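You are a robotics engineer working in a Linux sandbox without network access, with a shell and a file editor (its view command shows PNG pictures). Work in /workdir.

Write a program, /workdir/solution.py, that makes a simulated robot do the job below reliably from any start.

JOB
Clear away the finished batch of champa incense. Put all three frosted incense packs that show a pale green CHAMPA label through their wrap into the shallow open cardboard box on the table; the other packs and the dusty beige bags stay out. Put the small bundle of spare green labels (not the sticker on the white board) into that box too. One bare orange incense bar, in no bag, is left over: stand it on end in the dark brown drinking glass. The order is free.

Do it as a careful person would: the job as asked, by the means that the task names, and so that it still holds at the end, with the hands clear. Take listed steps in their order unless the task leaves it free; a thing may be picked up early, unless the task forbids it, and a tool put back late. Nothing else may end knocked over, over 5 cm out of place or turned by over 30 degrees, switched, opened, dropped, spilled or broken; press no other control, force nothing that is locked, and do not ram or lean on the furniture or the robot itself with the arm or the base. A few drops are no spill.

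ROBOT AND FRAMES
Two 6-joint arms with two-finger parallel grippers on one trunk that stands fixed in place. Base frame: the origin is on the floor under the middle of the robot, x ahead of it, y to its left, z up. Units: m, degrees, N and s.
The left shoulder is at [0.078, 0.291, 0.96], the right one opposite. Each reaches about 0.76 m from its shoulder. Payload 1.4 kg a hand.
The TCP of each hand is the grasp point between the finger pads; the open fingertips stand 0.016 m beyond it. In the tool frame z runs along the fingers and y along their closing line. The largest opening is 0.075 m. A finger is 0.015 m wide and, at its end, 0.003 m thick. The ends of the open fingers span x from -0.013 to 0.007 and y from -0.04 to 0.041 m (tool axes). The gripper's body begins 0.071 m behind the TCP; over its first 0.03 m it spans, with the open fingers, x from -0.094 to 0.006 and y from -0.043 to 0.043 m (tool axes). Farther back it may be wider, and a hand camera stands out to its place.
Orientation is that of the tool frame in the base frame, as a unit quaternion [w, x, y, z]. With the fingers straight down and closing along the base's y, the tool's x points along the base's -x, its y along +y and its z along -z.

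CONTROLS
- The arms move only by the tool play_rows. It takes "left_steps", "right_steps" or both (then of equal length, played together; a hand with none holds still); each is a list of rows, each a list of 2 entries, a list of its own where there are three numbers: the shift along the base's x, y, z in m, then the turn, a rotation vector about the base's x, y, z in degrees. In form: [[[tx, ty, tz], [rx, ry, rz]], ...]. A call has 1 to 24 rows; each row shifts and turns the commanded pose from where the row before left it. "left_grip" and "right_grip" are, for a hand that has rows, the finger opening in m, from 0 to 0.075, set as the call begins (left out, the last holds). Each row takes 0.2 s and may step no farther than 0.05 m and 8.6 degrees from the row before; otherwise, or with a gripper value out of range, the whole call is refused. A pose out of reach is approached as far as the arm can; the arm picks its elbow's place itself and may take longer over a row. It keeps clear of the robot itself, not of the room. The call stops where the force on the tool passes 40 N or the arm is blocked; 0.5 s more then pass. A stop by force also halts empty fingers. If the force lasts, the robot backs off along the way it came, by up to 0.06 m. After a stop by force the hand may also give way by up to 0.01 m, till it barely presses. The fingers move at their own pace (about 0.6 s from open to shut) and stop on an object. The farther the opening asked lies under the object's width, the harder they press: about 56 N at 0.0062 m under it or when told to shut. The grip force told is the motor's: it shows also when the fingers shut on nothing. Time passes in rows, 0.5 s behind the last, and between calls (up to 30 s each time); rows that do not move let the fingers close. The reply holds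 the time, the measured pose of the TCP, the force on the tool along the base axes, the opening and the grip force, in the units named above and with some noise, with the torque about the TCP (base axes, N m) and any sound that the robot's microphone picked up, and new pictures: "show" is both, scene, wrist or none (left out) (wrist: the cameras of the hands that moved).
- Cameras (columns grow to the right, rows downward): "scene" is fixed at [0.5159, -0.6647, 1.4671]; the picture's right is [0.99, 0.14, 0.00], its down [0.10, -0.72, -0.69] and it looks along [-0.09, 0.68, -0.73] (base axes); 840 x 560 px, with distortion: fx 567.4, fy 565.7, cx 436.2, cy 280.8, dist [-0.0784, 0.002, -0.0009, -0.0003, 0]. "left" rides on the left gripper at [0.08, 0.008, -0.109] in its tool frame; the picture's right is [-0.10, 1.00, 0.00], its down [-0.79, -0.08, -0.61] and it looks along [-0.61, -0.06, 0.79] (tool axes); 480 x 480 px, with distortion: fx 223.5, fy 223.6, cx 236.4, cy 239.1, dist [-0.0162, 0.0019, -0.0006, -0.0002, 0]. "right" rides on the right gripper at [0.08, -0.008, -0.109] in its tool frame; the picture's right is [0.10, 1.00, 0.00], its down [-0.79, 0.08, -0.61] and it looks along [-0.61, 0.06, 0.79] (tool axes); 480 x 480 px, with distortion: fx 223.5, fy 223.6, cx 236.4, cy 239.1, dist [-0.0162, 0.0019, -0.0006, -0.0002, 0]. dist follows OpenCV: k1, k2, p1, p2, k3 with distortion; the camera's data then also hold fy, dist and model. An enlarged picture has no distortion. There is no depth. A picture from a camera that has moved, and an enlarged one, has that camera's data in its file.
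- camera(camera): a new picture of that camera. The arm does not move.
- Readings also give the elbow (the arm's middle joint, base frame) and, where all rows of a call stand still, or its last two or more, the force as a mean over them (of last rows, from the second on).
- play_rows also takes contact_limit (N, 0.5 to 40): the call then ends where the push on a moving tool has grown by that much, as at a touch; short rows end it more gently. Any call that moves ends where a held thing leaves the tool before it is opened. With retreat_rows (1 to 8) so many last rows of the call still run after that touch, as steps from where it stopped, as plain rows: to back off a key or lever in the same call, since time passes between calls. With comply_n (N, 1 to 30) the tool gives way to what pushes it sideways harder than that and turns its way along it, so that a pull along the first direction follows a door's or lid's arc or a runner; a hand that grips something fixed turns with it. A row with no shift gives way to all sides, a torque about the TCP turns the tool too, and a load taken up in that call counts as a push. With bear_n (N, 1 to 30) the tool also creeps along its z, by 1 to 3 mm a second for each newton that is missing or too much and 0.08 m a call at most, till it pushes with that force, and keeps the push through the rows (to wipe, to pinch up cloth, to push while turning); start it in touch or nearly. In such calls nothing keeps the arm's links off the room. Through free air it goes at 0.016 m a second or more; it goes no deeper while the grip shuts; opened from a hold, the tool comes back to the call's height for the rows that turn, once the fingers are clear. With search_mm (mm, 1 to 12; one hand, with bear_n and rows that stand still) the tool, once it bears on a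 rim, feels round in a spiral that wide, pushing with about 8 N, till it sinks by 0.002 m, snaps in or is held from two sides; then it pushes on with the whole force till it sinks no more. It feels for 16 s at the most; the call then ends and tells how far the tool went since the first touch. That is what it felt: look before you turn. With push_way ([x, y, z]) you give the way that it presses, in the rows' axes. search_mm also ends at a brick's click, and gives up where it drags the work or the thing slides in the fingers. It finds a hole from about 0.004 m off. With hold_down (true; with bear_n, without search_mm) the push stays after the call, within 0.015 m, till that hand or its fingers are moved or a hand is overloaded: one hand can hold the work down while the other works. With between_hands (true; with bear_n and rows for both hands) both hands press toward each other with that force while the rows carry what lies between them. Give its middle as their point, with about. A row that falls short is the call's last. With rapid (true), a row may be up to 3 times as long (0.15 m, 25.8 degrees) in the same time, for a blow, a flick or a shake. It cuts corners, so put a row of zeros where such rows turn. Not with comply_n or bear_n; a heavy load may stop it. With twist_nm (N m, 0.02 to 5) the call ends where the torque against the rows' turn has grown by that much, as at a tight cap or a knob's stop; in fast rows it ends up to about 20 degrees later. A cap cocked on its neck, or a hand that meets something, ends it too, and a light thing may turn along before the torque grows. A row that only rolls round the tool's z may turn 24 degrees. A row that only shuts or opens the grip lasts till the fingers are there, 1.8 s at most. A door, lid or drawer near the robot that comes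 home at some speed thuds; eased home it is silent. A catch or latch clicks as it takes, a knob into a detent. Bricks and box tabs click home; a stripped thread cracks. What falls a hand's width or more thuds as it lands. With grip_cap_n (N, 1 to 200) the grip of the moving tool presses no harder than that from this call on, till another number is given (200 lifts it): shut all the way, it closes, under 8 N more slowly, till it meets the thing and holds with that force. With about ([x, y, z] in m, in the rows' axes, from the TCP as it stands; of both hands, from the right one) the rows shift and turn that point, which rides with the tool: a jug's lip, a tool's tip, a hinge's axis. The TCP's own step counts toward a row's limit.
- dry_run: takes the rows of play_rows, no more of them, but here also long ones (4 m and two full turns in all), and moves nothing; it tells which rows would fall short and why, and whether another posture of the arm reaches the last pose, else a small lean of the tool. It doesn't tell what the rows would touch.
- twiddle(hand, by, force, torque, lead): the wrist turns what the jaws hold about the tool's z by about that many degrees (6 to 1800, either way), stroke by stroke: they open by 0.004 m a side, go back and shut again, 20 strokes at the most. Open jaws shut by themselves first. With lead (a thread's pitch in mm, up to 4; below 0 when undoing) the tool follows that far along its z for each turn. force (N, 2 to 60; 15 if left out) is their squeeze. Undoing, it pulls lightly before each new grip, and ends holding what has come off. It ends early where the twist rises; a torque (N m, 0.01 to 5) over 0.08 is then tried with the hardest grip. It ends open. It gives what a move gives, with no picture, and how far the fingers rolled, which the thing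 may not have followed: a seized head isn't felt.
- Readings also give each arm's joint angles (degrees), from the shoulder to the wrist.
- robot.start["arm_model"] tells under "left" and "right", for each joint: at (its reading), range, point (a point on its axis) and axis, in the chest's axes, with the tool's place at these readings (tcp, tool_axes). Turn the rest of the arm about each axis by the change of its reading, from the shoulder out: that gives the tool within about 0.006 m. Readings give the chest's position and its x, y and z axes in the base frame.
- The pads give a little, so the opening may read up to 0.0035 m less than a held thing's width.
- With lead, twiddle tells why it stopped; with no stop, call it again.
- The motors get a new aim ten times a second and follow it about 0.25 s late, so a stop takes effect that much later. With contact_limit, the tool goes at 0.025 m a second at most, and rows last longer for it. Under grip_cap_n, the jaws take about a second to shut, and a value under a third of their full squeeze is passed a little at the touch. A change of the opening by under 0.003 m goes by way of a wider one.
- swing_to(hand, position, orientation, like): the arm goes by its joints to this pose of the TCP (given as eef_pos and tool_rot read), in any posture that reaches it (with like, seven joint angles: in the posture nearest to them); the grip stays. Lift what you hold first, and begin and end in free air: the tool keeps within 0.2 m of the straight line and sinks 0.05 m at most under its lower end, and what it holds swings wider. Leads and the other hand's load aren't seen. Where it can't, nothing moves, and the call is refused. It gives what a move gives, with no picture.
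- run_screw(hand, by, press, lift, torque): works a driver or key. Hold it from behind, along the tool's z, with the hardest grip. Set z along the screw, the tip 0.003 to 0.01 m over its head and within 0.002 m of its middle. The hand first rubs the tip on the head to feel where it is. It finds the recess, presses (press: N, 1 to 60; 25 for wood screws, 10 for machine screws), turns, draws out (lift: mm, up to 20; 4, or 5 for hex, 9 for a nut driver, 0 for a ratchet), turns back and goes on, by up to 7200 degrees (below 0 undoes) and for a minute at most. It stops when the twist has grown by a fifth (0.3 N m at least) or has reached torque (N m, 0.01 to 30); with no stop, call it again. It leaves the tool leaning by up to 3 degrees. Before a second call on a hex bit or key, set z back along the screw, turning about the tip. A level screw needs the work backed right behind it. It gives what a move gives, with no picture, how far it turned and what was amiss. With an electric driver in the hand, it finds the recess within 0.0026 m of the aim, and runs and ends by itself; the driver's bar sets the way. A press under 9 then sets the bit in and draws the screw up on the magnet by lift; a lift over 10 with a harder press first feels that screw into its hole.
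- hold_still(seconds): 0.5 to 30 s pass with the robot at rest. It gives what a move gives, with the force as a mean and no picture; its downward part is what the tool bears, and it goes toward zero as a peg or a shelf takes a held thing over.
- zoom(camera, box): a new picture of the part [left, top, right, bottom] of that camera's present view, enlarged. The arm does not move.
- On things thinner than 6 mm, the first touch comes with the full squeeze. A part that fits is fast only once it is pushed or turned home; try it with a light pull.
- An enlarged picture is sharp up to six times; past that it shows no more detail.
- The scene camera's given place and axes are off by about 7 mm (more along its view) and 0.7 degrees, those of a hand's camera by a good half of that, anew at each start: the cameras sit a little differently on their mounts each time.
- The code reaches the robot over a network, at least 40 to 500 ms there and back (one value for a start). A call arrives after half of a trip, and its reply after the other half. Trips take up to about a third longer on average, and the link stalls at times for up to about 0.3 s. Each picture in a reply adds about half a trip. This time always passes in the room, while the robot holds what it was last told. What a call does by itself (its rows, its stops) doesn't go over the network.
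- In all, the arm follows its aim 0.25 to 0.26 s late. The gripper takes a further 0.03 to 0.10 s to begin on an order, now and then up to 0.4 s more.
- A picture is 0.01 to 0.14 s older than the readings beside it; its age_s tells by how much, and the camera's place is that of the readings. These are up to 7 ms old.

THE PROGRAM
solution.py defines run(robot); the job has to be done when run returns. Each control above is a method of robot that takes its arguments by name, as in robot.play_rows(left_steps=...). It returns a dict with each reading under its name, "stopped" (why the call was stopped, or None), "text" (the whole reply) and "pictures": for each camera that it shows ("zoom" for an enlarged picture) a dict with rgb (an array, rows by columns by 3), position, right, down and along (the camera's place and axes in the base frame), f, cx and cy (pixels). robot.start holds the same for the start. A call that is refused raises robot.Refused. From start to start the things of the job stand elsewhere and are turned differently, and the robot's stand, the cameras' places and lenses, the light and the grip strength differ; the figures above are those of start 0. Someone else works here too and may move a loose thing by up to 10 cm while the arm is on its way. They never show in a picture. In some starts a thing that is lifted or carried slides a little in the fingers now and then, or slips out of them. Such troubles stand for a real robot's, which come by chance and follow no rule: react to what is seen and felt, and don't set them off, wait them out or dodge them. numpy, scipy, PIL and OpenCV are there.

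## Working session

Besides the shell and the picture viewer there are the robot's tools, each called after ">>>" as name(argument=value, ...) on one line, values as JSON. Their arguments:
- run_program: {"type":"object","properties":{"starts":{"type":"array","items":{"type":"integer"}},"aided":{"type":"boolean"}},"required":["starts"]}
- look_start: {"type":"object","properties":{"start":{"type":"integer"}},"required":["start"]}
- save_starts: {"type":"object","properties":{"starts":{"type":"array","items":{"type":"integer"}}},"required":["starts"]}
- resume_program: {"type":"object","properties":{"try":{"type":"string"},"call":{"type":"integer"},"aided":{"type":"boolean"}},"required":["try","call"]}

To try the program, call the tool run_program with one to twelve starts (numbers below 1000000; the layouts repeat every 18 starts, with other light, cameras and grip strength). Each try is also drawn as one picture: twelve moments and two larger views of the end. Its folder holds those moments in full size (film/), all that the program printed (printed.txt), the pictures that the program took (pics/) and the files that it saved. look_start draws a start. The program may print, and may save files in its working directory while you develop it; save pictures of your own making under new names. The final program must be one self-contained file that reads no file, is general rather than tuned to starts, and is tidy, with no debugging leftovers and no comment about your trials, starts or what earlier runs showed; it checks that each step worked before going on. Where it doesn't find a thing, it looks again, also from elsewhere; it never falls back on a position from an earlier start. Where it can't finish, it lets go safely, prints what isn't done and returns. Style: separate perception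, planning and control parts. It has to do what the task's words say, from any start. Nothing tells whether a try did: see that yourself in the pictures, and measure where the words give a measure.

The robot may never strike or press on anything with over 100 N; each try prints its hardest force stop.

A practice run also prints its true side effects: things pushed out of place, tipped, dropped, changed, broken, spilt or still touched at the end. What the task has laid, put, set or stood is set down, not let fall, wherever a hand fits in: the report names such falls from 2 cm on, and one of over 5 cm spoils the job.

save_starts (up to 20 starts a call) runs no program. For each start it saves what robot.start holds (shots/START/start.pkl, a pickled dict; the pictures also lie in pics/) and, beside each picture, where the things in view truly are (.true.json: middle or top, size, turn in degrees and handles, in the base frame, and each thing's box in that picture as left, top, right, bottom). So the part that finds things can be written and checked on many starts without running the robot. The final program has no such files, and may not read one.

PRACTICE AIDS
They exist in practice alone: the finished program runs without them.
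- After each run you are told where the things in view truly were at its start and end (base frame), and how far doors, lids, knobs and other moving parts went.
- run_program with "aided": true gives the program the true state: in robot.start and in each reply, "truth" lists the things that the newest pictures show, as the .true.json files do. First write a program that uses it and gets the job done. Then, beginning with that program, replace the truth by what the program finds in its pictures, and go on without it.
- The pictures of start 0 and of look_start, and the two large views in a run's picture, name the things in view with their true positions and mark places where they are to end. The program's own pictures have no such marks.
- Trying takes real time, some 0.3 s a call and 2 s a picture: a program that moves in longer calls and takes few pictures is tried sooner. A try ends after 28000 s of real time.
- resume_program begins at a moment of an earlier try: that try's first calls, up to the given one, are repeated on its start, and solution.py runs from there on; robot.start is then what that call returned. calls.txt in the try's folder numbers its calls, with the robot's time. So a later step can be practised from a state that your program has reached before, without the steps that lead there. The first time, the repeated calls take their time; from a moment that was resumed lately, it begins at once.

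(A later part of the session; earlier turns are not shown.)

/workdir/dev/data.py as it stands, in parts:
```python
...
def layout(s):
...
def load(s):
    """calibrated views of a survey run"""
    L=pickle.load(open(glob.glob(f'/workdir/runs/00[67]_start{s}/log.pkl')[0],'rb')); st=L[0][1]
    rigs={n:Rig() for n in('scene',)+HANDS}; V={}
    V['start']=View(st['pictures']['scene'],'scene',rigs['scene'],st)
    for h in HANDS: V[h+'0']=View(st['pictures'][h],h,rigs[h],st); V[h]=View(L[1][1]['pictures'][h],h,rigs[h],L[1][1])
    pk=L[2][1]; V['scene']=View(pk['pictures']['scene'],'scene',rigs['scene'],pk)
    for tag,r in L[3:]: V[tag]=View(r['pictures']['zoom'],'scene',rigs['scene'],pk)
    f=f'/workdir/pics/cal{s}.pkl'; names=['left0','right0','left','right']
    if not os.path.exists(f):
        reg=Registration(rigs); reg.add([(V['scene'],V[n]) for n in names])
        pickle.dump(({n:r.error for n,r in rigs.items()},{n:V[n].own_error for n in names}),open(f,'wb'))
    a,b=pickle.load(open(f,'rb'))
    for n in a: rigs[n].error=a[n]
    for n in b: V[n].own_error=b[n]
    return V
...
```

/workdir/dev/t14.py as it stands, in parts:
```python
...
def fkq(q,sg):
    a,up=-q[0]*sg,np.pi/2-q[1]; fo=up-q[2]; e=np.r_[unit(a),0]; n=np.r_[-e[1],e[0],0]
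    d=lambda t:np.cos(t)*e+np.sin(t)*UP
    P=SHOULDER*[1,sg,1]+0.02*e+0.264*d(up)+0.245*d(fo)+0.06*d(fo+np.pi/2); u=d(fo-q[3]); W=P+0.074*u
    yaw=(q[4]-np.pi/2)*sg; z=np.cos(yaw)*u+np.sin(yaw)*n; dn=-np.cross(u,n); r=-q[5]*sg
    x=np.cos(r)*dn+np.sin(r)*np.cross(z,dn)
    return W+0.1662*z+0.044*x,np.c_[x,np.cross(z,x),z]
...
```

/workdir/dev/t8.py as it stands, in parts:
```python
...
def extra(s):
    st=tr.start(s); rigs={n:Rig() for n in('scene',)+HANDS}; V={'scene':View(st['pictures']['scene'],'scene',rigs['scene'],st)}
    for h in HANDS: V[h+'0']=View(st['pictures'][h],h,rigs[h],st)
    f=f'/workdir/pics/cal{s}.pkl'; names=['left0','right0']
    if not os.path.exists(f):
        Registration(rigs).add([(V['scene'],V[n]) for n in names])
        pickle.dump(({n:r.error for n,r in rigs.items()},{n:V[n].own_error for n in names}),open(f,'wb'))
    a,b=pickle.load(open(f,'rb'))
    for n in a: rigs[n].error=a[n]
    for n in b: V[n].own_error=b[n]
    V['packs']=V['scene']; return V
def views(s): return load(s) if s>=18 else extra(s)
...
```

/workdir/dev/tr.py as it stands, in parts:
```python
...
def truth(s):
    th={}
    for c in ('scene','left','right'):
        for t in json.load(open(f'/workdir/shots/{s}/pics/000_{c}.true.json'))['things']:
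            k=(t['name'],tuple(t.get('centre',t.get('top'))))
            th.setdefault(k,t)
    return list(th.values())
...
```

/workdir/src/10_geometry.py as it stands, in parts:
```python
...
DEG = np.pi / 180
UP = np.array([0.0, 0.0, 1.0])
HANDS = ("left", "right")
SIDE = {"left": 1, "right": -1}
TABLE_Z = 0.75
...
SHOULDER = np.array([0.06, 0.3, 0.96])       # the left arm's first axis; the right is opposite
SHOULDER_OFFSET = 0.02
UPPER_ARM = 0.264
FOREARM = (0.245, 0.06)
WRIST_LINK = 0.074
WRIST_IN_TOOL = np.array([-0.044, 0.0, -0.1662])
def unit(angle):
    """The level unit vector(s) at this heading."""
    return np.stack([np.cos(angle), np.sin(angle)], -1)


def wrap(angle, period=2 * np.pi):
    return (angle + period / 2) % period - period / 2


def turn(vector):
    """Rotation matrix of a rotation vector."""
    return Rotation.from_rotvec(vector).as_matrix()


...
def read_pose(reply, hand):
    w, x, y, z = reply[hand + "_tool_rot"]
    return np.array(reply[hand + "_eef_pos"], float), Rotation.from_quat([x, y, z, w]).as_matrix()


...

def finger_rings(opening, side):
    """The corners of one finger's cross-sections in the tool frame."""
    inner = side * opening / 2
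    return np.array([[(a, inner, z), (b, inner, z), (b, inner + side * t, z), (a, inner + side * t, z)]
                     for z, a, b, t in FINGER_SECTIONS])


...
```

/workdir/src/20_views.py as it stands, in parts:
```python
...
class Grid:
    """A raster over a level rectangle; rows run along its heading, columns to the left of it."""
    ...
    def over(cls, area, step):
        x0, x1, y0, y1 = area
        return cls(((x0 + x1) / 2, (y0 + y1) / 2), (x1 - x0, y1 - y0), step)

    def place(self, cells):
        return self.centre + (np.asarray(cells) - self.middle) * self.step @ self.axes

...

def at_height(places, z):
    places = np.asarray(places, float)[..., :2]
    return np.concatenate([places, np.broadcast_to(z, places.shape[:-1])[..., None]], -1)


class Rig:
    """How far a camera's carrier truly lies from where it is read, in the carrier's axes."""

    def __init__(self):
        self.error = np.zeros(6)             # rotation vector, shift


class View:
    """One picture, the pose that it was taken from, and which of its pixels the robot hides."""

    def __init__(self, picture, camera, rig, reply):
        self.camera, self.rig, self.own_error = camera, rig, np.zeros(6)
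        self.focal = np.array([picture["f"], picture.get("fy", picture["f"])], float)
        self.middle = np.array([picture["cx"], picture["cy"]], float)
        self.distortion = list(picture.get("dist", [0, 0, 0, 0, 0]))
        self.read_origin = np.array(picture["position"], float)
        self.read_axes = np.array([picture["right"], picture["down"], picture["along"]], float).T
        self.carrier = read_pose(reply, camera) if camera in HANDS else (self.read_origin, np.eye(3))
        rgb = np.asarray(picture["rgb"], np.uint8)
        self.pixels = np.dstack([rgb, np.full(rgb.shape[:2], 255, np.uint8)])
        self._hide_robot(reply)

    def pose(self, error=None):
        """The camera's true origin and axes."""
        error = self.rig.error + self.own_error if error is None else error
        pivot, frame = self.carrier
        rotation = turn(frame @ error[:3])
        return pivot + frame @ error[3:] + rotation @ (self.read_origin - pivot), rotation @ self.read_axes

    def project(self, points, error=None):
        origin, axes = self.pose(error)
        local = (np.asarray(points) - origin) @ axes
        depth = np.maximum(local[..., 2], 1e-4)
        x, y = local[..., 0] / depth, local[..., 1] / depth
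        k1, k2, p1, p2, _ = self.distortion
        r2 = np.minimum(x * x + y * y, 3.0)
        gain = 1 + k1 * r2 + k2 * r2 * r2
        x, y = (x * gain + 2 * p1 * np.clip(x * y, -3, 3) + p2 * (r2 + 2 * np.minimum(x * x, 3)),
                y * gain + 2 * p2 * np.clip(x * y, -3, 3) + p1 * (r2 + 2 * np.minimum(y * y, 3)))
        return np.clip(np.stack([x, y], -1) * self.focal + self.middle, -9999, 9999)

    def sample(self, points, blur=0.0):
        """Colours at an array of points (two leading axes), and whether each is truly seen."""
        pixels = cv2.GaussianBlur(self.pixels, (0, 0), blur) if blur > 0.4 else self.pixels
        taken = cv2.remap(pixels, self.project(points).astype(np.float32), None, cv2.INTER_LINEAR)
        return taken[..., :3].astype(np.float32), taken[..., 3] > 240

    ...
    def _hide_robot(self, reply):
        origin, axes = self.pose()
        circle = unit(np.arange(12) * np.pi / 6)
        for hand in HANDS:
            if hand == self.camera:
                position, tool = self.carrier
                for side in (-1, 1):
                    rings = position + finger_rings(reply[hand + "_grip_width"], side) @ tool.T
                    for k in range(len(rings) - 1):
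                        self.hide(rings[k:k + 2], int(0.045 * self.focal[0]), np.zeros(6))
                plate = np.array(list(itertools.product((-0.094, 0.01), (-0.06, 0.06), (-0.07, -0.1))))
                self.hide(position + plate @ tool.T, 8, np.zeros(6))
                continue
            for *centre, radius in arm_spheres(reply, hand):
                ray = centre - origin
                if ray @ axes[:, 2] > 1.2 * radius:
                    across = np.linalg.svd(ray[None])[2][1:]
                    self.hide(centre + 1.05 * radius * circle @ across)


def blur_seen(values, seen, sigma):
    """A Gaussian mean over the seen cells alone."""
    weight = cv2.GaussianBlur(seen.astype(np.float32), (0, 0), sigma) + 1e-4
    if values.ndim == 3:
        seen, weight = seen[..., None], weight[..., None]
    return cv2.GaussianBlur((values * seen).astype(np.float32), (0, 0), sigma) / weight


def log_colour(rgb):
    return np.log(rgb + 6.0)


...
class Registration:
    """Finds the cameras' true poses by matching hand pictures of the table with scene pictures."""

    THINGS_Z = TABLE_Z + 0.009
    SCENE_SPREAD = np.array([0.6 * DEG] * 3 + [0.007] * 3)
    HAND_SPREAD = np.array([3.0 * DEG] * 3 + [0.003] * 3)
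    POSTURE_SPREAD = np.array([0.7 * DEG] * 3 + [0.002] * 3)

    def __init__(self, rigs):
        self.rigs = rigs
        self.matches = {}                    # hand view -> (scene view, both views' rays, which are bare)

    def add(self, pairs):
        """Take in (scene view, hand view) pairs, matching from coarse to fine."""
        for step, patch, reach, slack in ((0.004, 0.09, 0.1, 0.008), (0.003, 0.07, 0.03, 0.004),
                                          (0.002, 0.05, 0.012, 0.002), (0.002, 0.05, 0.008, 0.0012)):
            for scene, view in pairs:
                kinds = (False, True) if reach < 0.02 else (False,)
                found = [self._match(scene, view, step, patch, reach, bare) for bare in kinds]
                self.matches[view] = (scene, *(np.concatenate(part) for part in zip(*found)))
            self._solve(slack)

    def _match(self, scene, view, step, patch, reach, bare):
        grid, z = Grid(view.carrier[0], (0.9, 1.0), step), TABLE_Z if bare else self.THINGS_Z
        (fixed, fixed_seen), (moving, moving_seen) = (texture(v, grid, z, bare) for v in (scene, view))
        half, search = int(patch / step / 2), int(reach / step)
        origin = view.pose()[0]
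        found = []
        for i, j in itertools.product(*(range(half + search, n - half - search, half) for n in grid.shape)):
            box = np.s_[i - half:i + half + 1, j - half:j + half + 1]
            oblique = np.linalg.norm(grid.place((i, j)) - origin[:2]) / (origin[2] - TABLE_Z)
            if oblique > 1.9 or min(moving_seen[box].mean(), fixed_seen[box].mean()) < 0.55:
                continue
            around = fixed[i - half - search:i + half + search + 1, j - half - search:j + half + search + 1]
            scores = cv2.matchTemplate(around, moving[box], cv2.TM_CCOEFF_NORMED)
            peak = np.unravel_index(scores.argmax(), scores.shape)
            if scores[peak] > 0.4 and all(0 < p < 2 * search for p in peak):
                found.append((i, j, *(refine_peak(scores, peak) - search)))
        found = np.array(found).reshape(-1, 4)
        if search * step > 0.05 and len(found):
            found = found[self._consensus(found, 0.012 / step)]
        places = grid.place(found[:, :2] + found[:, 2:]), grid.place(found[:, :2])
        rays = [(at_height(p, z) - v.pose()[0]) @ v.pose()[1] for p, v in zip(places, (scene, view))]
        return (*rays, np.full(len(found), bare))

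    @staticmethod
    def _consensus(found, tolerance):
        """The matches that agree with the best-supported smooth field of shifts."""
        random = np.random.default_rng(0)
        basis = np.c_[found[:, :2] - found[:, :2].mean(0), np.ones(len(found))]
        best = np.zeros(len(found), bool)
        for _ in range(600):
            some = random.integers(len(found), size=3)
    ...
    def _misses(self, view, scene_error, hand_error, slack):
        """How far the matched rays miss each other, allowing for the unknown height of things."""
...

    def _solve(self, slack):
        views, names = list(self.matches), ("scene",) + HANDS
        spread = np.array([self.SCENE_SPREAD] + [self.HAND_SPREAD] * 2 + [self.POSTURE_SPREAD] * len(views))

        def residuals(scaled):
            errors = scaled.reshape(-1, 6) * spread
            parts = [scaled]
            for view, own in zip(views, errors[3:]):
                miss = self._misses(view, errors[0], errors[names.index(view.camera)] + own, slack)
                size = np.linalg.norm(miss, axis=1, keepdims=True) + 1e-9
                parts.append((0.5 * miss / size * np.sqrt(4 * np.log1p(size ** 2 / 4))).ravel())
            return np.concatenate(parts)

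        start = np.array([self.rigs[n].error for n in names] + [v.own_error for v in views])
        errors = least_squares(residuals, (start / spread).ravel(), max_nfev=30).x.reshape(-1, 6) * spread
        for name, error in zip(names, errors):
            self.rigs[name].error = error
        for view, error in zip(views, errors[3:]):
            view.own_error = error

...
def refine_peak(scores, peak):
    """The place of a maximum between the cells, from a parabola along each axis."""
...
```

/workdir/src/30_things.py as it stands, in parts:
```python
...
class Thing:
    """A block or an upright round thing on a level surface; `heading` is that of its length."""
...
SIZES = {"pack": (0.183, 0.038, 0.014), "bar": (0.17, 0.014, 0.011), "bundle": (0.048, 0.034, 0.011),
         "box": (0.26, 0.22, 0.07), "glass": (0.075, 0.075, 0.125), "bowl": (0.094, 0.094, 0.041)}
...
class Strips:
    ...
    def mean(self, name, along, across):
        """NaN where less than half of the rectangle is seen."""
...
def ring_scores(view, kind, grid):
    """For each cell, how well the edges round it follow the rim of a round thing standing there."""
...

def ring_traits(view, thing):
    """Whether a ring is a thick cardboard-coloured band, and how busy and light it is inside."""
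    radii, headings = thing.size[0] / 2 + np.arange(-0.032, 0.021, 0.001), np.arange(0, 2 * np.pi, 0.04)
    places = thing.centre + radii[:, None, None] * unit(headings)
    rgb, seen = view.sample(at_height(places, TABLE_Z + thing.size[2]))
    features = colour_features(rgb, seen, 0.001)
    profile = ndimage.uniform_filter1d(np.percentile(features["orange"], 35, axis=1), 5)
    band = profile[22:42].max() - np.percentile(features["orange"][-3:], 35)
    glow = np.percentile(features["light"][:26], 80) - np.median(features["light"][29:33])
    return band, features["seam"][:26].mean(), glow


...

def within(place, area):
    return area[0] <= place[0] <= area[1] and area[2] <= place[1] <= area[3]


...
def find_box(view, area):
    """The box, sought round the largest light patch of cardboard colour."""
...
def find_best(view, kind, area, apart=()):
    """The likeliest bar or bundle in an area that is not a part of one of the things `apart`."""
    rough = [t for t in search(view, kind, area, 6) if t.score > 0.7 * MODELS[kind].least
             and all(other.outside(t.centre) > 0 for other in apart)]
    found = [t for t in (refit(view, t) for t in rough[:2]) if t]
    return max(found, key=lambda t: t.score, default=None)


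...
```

```bash
cd /workdir; cp -r src /tmp/src_old; python - <<'E'
import re
p='src/10_geometry.py'; s=open(p).read()
s=s.replace('''def finger_rings(''','''def dot(first, second):
    return (first * second).sum(-1)


def arm_joints(hand, position, axes):
    """The six joint angles for the tool pose(s), elbow up; NaN where out of reach."""
    side, x, z = SIDE[hand], axes[..., 0], axes[..., 2]
    wrist = position + axes @ WRIST_IN_TOOL - SHOULDER * [1, side, 1]
    swing = np.arctan2(wrist[..., 1], wrist[..., 0])
    out, across = at_height(unit(swing), 0), at_height(unit(swing + np.pi / 2), 0)
    slope = np.arctan2(z[..., 2], dot(z, out))
    far = dot(wrist, out) - WRIST_LINK * np.cos(slope) - SHOULDER_OFFSET
    high = wrist[..., 2] - WRIST_LINK * np.sin(slope)
    span = np.hypot(far, high)
    with np.errstate(invalid="ignore"):
        upper = np.arctan2(high, far) + np.arccos(
            (UPPER_ARM ** 2 + span ** 2 - np.hypot(*FOREARM) ** 2) / (2 * UPPER_ARM * span))
    fore = (np.arctan2(high - UPPER_ARM * np.sin(upper), far - UPPER_ARM * np.cos(upper))
            - np.arctan2(*FOREARM[::-1]))
    under = np.sin(slope)[..., None] * out - np.cos(slope)[..., None] * UP
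    roll = np.arctan2(dot(np.cross(under, x), z), dot(under, x))
    yaw = np.arcsin(np.clip(dot(z, across), -1, 1))
    return np.stack([-side * swing, np.pi / 2 - upper, upper - fore, wrap(fore - slope),
                     np.pi / 2 + side * yaw, -side * roll], -1)


def arm_pose(hand, joints):
    """The tool's position and axes at the joint angles."""
    side = SIDE[hand]
    swing, lift, bend, pitch, yaw, roll = np.moveaxis(np.asarray(joints)[..., None], -2, 0)
    out, across = (at_height(unit(a - side * swing[..., 0]), 0) for a in (0, np.pi / 2))

    def sloping(angle):
        return np.cos(angle) * out + np.sin(angle) * UP

    fore = np.pi / 2 - lift - bend
    link, under = sloping(fore - pitch), sloping(fore - pitch - np.pi / 2)
    wrist = (SHOULDER * [1, side, 1] + SHOULDER_OFFSET * out + UPPER_ARM * sloping(np.pi / 2 - lift)
             + FOREARM[0] * sloping(fore) + FOREARM[1] * sloping(fore + np.pi / 2) + WRIST_LINK * link)
    z = np.sin(yaw) * link - side * np.cos(yaw) * across
    sideways = np.sin(yaw) * across + side * np.cos(yaw) * link
    x = np.cos(roll) * under - side * np.sin(roll) * sideways
    y = np.cos(roll) * sideways + side * np.sin(roll) * under
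    axes = np.stack([x, y, z], -1)
    return wrist - axes @ WRIST_IN_TOOL, axes


def finger_rings(''')
ah='''def at_height(places, z):
    places = np.asarray(places, float)[..., :2]
    return np.concatenate([places, np.broadcast_to(z, places.shape[:-1])[..., None]], -1)


'''
s=s.replace('def wrap(',ah+'def wrap(')
open(p,'w').write(s)

p='src/20_views.py'; s=open(p).read()
s=s.replace(ah,'')
a=s.index('class Rig:'); b=s.index('    def project(')
s=s[:a]+'''class Rig:
    """How far a camera's carrier truly lies from where it is read.

    For the scene camera the error is a rotation vector and a shift; for a hand's camera it is
    an offset of each joint of its arm.
    """

    def __init__(self):
        self.error = np.zeros(6)


class View:
    """One picture, the pose that it was taken from, and which of its pixels the robot hides."""

    def __init__(self, picture, camera, rig, reply):
        self.camera, self.rig, self.own_error = camera, rig, np.zeros(6)
        self.focal = np.array([picture["f"], picture.get("fy", picture["f"])], float)
        self.middle = np.array([picture["cx"], picture["cy"]], float)
        self.distortion = list(picture.get("dist", [0, 0, 0, 0, 0]))
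        self.read_origin = np.array(picture["position"], float)
        self.read_axes = np.array([picture["right"], picture["down"], picture["along"]], float).T
        if camera in HANDS:
            self.tool = read_pose(reply, camera)
            self.joints = arm_joints(camera, *self.tool)
        rgb = np.asarray(picture["rgb"], np.uint8)
        self.pixels = np.dstack([rgb, np.full(rgb.shape[:2], 255, np.uint8)])
        self._hide_robot(reply)

    def pose(self, error=None):
        """The camera's true origin and axes."""
        error = self.rig.error + self.own_error if error is None else error
        if self.camera not in HANDS:
            return self.read_origin + error[3:], turn(error[:3]) @ self.read_axes
        position, axes = arm_pose(self.camera, self.joints + error)
        rotation = axes @ self.tool[1].T
        return position + rotation @ (self.read_origin - self.tool[0]), rotation @ self.read_axes

'''+s[b:]
s=s.replace("position, tool = self.carrier","position, tool = self.tool")
s=s.replace("Grid(view.carrier[0], (0.9, 1.0), step)","Grid(view.tool[0], (0.9, 1.0), step)")
a=s.index('    SCENE_SPREAD'); b=s.index('    def _match(')
s=s[:a]+'''    SCENE_SPREAD = np.array([0.6 * DEG] * 3 + [0.007] * 3)
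    ARM_SPREAD = np.array([1.2, 2.5, 2.5, 3.5, 2.0, 3.5]) * DEG
    POSTURE_SPREAD = np.array([0.3, 0.35, 0.4, 0.8, 0.6, 0.5]) * DEG
    TOOL_SPREAD = 0.006
    # From coarse to fine: the raster's step, a patch's size, how far it is sought, a match's doubt.
    LEVELS = ((0.004, 0.09, 0.1, 0.008), (0.003, 0.07, 0.03, 0.004),
              (0.002, 0.05, 0.012, 0.002), (0.002, 0.05, 0.008, 0.0012))

    def __init__(self, rigs):
        self.rigs = rigs
        self.matches = {}                    # hand view -> (scene view, both views' rays, which are bare)

    def calibrate(self, scene, views):
        """Find the errors of all three cameras from a scene picture and hand pictures."""
        for *level, slack in self.LEVELS:
            for view in views:
                self._match_all(scene, view, *level)
            self._solve_all(views, slack)

    def locate(self, scene, view):
        """Find the error of one hand picture against the calibrated scene camera."""
        spread = 2 * self.POSTURE_SPREAD
        for *level, slack in self.LEVELS[1:]:
            self._match_all(scene, view, *level)

            def residuals(scaled):
                return np.r_[scaled, self._strain(view, scene.rig.error, view.rig.error + scaled * spread, slack)]

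            view.own_error = least_squares(residuals, view.own_error / spread, max_nfev=30).x * spread
        support = self.support(view)
        if support < 8:
            view.own_error = np.zeros(6)
        del self.matches[view]
        return support

    def _match_all(self, scene, view, step, patch, reach):
        kinds = (False, True) if reach < 0.02 else (False,)
        found = [self._match(scene, view, step, patch, reach, bare) for bare in kinds]
        self.matches[view] = (scene, *(np.concatenate(part) for part in zip(*found)))

'''+s[b:]
a=s.index('    def _solve(self'); b=s.index('        start = np.array([self.rigs')
s=s[:a]+'''    def _strain(self, view, scene_error, hand_error, slack):
        """The misses, with the large ones of false matches toned down."""
        miss = self._misses(view, scene_error, hand_error, slack)
        size = np.linalg.norm(miss, axis=1, keepdims=True) + 1e-9
        return (0.5 * miss / size * np.sqrt(4 * np.log1p(size ** 2 / 4))).ravel()

    def _solve_all(self, views, slack):
        names = ("scene",) + HANDS
        spread = np.array([self.SCENE_SPREAD] + [self.ARM_SPREAD] * 2 + [self.POSTURE_SPREAD] * len(views))

        def residuals(scaled):
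            errors = scaled.reshape(-1, 6) * spread
            parts = [scaled]
            for view, own in zip(views, errors[3:]):
                error = errors[names.index(view.camera)] + own
                parts.append((arm_pose(view.camera, view.joints + error)[0] - view.tool[0]) / self.TOOL_SPREAD)
                parts.append(self._strain(view, errors[0], error, slack))
            return np.concatenate(parts)

'''+s[b:]
open(p,'w').write(s)

p='src/30_things.py'; s=open(p).read()
a=s.index('def ring_traits'); b=s.index('def within(')
s=s[:a]+'''def ring_kind(view, ring):
    """A thick light band is a roll of tape and a speckled inside the bowl; both count as bowls."""
    radii, headings = ring.size[0] / 2 + np.arange(-0.032, 0.014, 0.001), np.arange(0, 2 * np.pi, 0.04)
    places = ring.centre + radii[:, None, None] * unit(headings)
    rgb, seen = view.sample(at_height(places, TABLE_Z + ring.size[2]))
    inside, whole = seen & (radii < radii[21])[:, None], seen[22:].all(0)
    if inside.sum() < 200 or whole.sum() < 30:
        return "bowl"
    logs = log_colour(rgb)
    light, warm = logs.mean(2), logs[..., 0] - logs[..., 2]
    band = np.percentile(ndimage.uniform_filter1d(light, 3, axis=0)[22:44, whole].max(0), 25)
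    speckle = np.percentile(np.abs(warm - blur_seen(warm, seen, 5))[inside], 85)
    return "bowl" if band - np.median(light[inside]) > 0.53 or speckle > 0.078 else "glass"


def find_rings(view, kind, area, least):
    """Rims at the height and of the size of a kind of round thing, best first."""
    grid = Grid.over(np.array(area) + [-0.05, 0.05, -0.05, 0.05], 0.0015)
    scores = ring_scores(view, kind, grid)
    peaks = np.argwhere((scores == cv2.dilate(scores, np.ones((61, 61)))) & (scores > least))
    rings = [Thing(kind, grid.place(refine_peak(scores, peak)), 0.0, SIZES[kind], float(scores[peak]))
             for peak in map(tuple, peaks)]
    return sorted((ring for ring in rings if within(ring.centre, area)), key=lambda ring: -ring.score)


def find_round(view, kind, area):
    return [ring for ring in find_rings(view, kind, area, 0.52) if ring_kind(view, ring) == kind]


'''+s[b:]
open(p,'w').write(s)
E
cd dev; python build.py; rm ../pics/cal*.pkl
sed -i "s/reg=Registration(rigs); reg.add(\[(V\['scene'\],V\[n\]) for n in names\])/Registration(rigs).calibrate(V['scene'],[V[n] for n in names])/" data.py
sed -i "s/Registration(rigs).add(\[(V\['scene'\],V\[n\]) for n in names\])/Registration(rigs).calibrate(V['scene'],[V[n] for n in names])/" t8.py
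cat > t16.py <<'E'
from t8 import *
import sys
q=np.random.default_rng(0).uniform([-60,0,40,-80,30,-110],[60,70,140,80,150,110],(1000,6))*DEG
from t14 import fkq
for h in HANDS:
    p,R=arm_pose(h,q); print(np.nanmedian(np.abs(arm_joints(h,p,R)-q)), np.abs(fkq(q[0],SIDE[h])[1]-R[0]).max(),np.abs(fkq(q[0],SIDE[h])[0]-p[0]).max())
for s in range(int(sys.argv[1]),36,2):
    t=time.time(); V=views(s); D=layout(s); v=V['scene']; t=time.time()-t; area=(D['edge']+0.01,0.8,-0.55,0.4)
    g=find_round(v,'glass',area); b=find_round(v,'bowl',area); bar=find_best(v,'bar',area); box=find_box(v,area)
    e=lambda c,x:((c.centre-x)*1000).round()
    print(s,'%.1fs'%t,'gl',[(round(c.score,2),*e(c,D['glass']).astype(int).tolist()) for c in g],'bowl',[(round(c.score,2),*min(e(c,D['bowl']),e(c,D['shift']+[0.437,-0.471]),key=np.linalg.norm).astype(int).tolist()) for c in b],e(bar,D['bar'][0]),e(box,D['box'][0]) if box else None)
E
python t16.py 0 > ../pics/a.txt & python t16.py 1 > ../pics/b.txt; wait; cat ../pics/a.txt ../pics/b.txt; python -c "
import tr
print([t for t in tr.truth(2) if 'tape' in t['name']])"
```

```text
1.1102230246251565e-16 1.1102230246251565e-16 2.220446049250313e-16
1.6653345369377348e-16 1.1102230246251565e-16 2.220446049250313e-16
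0 7.7s gl [(0.73, -8, -1)] bowl [(0.7, -10, -5)] [-6.  3.] [-4.  1.]
2 3.8s gl [(0.67, -5, 5)] bowl [(0.91, -13, 8), (0.84, 1, 1)] [-3.  7.] [-4. 11.]
4 5.3s gl [(0.78, -3, 1)] bowl [(0.91, -4, -4), (0.9, -2, -3)] [-1. -3.] [0. 4.]
6 5.2s gl [(0.73, 1, -5)] bowl [(0.81, 0, 1), (0.69, 2, -9)] [ 0. -4.] [ 5. -4.]
8 4.5s gl [(0.83, -4, 5)] bowl [(0.87, -18, 0), (0.83, 2, 6)] [-6.  8.] [-6. 10.]
10 3.9s gl [(0.8, -9, 1)] bowl [(0.91, -10, 4), (0.71, -6, -8)] [-6. -1.] [1. 4.]
12 4.2s gl [(0.83, 2, 2)] bowl [(0.9, 3, -6), (0.64, 0, 0)] [ 0. -3.] [6. 1.]
14 5.8s gl [(0.72, -6, -2)] bowl [(0.83, -5, -2)] [-2. -3.] [-27.  21.]
16 3.9s gl [(0.68, -2, -2)] bowl [(0.9, 0, -6), (0.89, -3, -7)] [ 1. -5.] [ 0. -1.]
18 8.1s gl [(0.76, -8, 2)] bowl [(0.89, -8, -6), (0.65, -8, 3)] [-7.  1.] [-7.  4.]
20 8.8s gl [(0.79, -1, -4)] bowl [(0.89, -14, -8), (0.83, 8, -8)] [ 1. -2.] [0. 3.]
22 8.6s gl [(0.68, 1, 1)] bowl [(0.89, 0, 1), (0.74, 2, -2)] [0. 2.] [3. 3.]
24 9.1s gl [(0.66, 6, -3)] bowl [(0.87, 3, -20), (0.8, 2, 3)] [ 2. -3.] [ 3. -3.]
26 8.8s gl [(0.69, -1, -2)] bowl [(0.85, -10, 2), (0.82, 6, -5)] [1. 2.] [-1.  3.]
28 9.9s gl [(0.68, -5, -2)] bowl [(0.86, -4, 1), (0.76, -6, -5)] [-5. -2.] [-1. -1.]
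30 8.2s gl [(0.84, -1, 1)] bowl [(0.86, -4, -12), (0.77, 0, 1)] [-5. -1.] [2. 1.]
32 7.9s gl [(0.65, -1, -4)] bowl [(0.89, -7, -5), (0.74, 3, -6)] [-5. -2.] [-0. -1.]
34 7.7s gl [(0.82, 2, 2)] bowl [(0.9, 0, -3), (0.77, 1, -4)] [ 2. -2.] [5. 1.]
1.1102230246251565e-16 1.1102230246251565e-16 2.220446049250313e-16
1.6653345369377348e-16 1.1102230246251565e-16 2.220446049250313e-16
1 7.7s gl [(0.74, 2, 3)] bowl [(0.9, 5, -7), (0.81, 0, 6)] [2. 0.] [5. 5.]
3 3.9s gl [(0.79, -3, -5)] bowl [(0.89, -9, -14), (0.85, -1, -5)] [-3. -6.] [-2. -2.]
5 5.1s gl [(0.79, -3, -4)] bowl [(0.9, -7, -2), (0.66, -1, -9)] [-4. -4.] [ 0. -3.]
7 4.7s gl [(0.61, 2, -4)] bowl [(0.9, 0, -8), (0.85, 5, -5)] [ 4. -4.] [ 4. -1.]
9 4.7s gl [(0.7, 3, -2)] bowl [(0.87, -2, -3), (0.76, 5, -2)] [ 2. -1.] [4. 1.]
11 4.0s gl [(0.75, 3, 0)] bowl [(0.9, 8, -7), (0.89, 1, -3)] [ 5. -5.] [8. 1.]
13 4.0s gl [(0.74, 3, 0)] bowl [(0.86, -1, -1), (0.75, 4, 1)] [-1.  3.] [ 5. -1.]
15 6.0s gl [(0.58, -10, -2)] bowl [(0.83, -6, 5), (0.66, -13, -7)] [-9.  1.] [-7. -1.]
17 3.7s gl [(0.7, -2, -5)] bowl [(0.86, -4, 0)] [-2. -2.] [ 3. -3.]
19 7.6s gl [(0.61, 2, -3)] bowl [(0.89, -1, -9), (0.78, 4, -1)] [ 1. -4.] [ 3. -2.]
21 8.3s gl [(0.66, -1, -3)] bowl [(0.87, -4, -5), (0.73, 2, -6)] [-1. -1.] [ 1. -3.]
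23 8.6s gl [(0.69, -5, 0)] bowl [(0.88, -1, -1), (0.76, -7, -4)] [-5. -1.] [-1. -1.]
25 8.1s gl [(0.7, 1, 0)] bowl [(0.9, -5, -7), (0.79, 3, -1)] [ 2. -0.] [1. 3.]
27 8.6s gl [(0.71, -3, 3)] bowl [(0.92, 1, -2), (0.87, -4, 0)] [-2. -1.] [1. 5.]
29 9.4s gl [(0.81, 2, -2)] bowl [(0.88, -2, -9), (0.74, 3, -4)] [-1. -3.] [ 5. -1.]
31 8.2s gl [(0.74, 0, 2)] bowl [(0.9, 0, -4), (0.59, 0, 1)] [1. 0.] [2. 6.]
33 8.4s gl [(0.67, -13, 2)] bowl [(0.85, -16, 0), (0.73, -11, 1)] [-14.   4.] [-11.   2.]
35 8.0s gl [(0.76, -4, -2)] bowl [(0.88, -4, -3), (0.7, -5, -7)] [-6. -3.] [-0. -2.]
[{'name': 'tape strip', 'centre': [0.25, 0.085, 0.75], 'size': [0.016, 0.024, 0.0], 'yaw': -90.0, 'tilt': 0, 'foot_top_z': [0.75, 0.751]}, {'name': 'packing tape roll', 'centre': [0.387, -0.421, 0.774], 'size': [0.095, 0.094, 0.048], 'yaw': -90.0, 'tilt': 0, 'foot_top_z': [0.75, 0.798], 'box': [131, 270, 203, 337]}]
```

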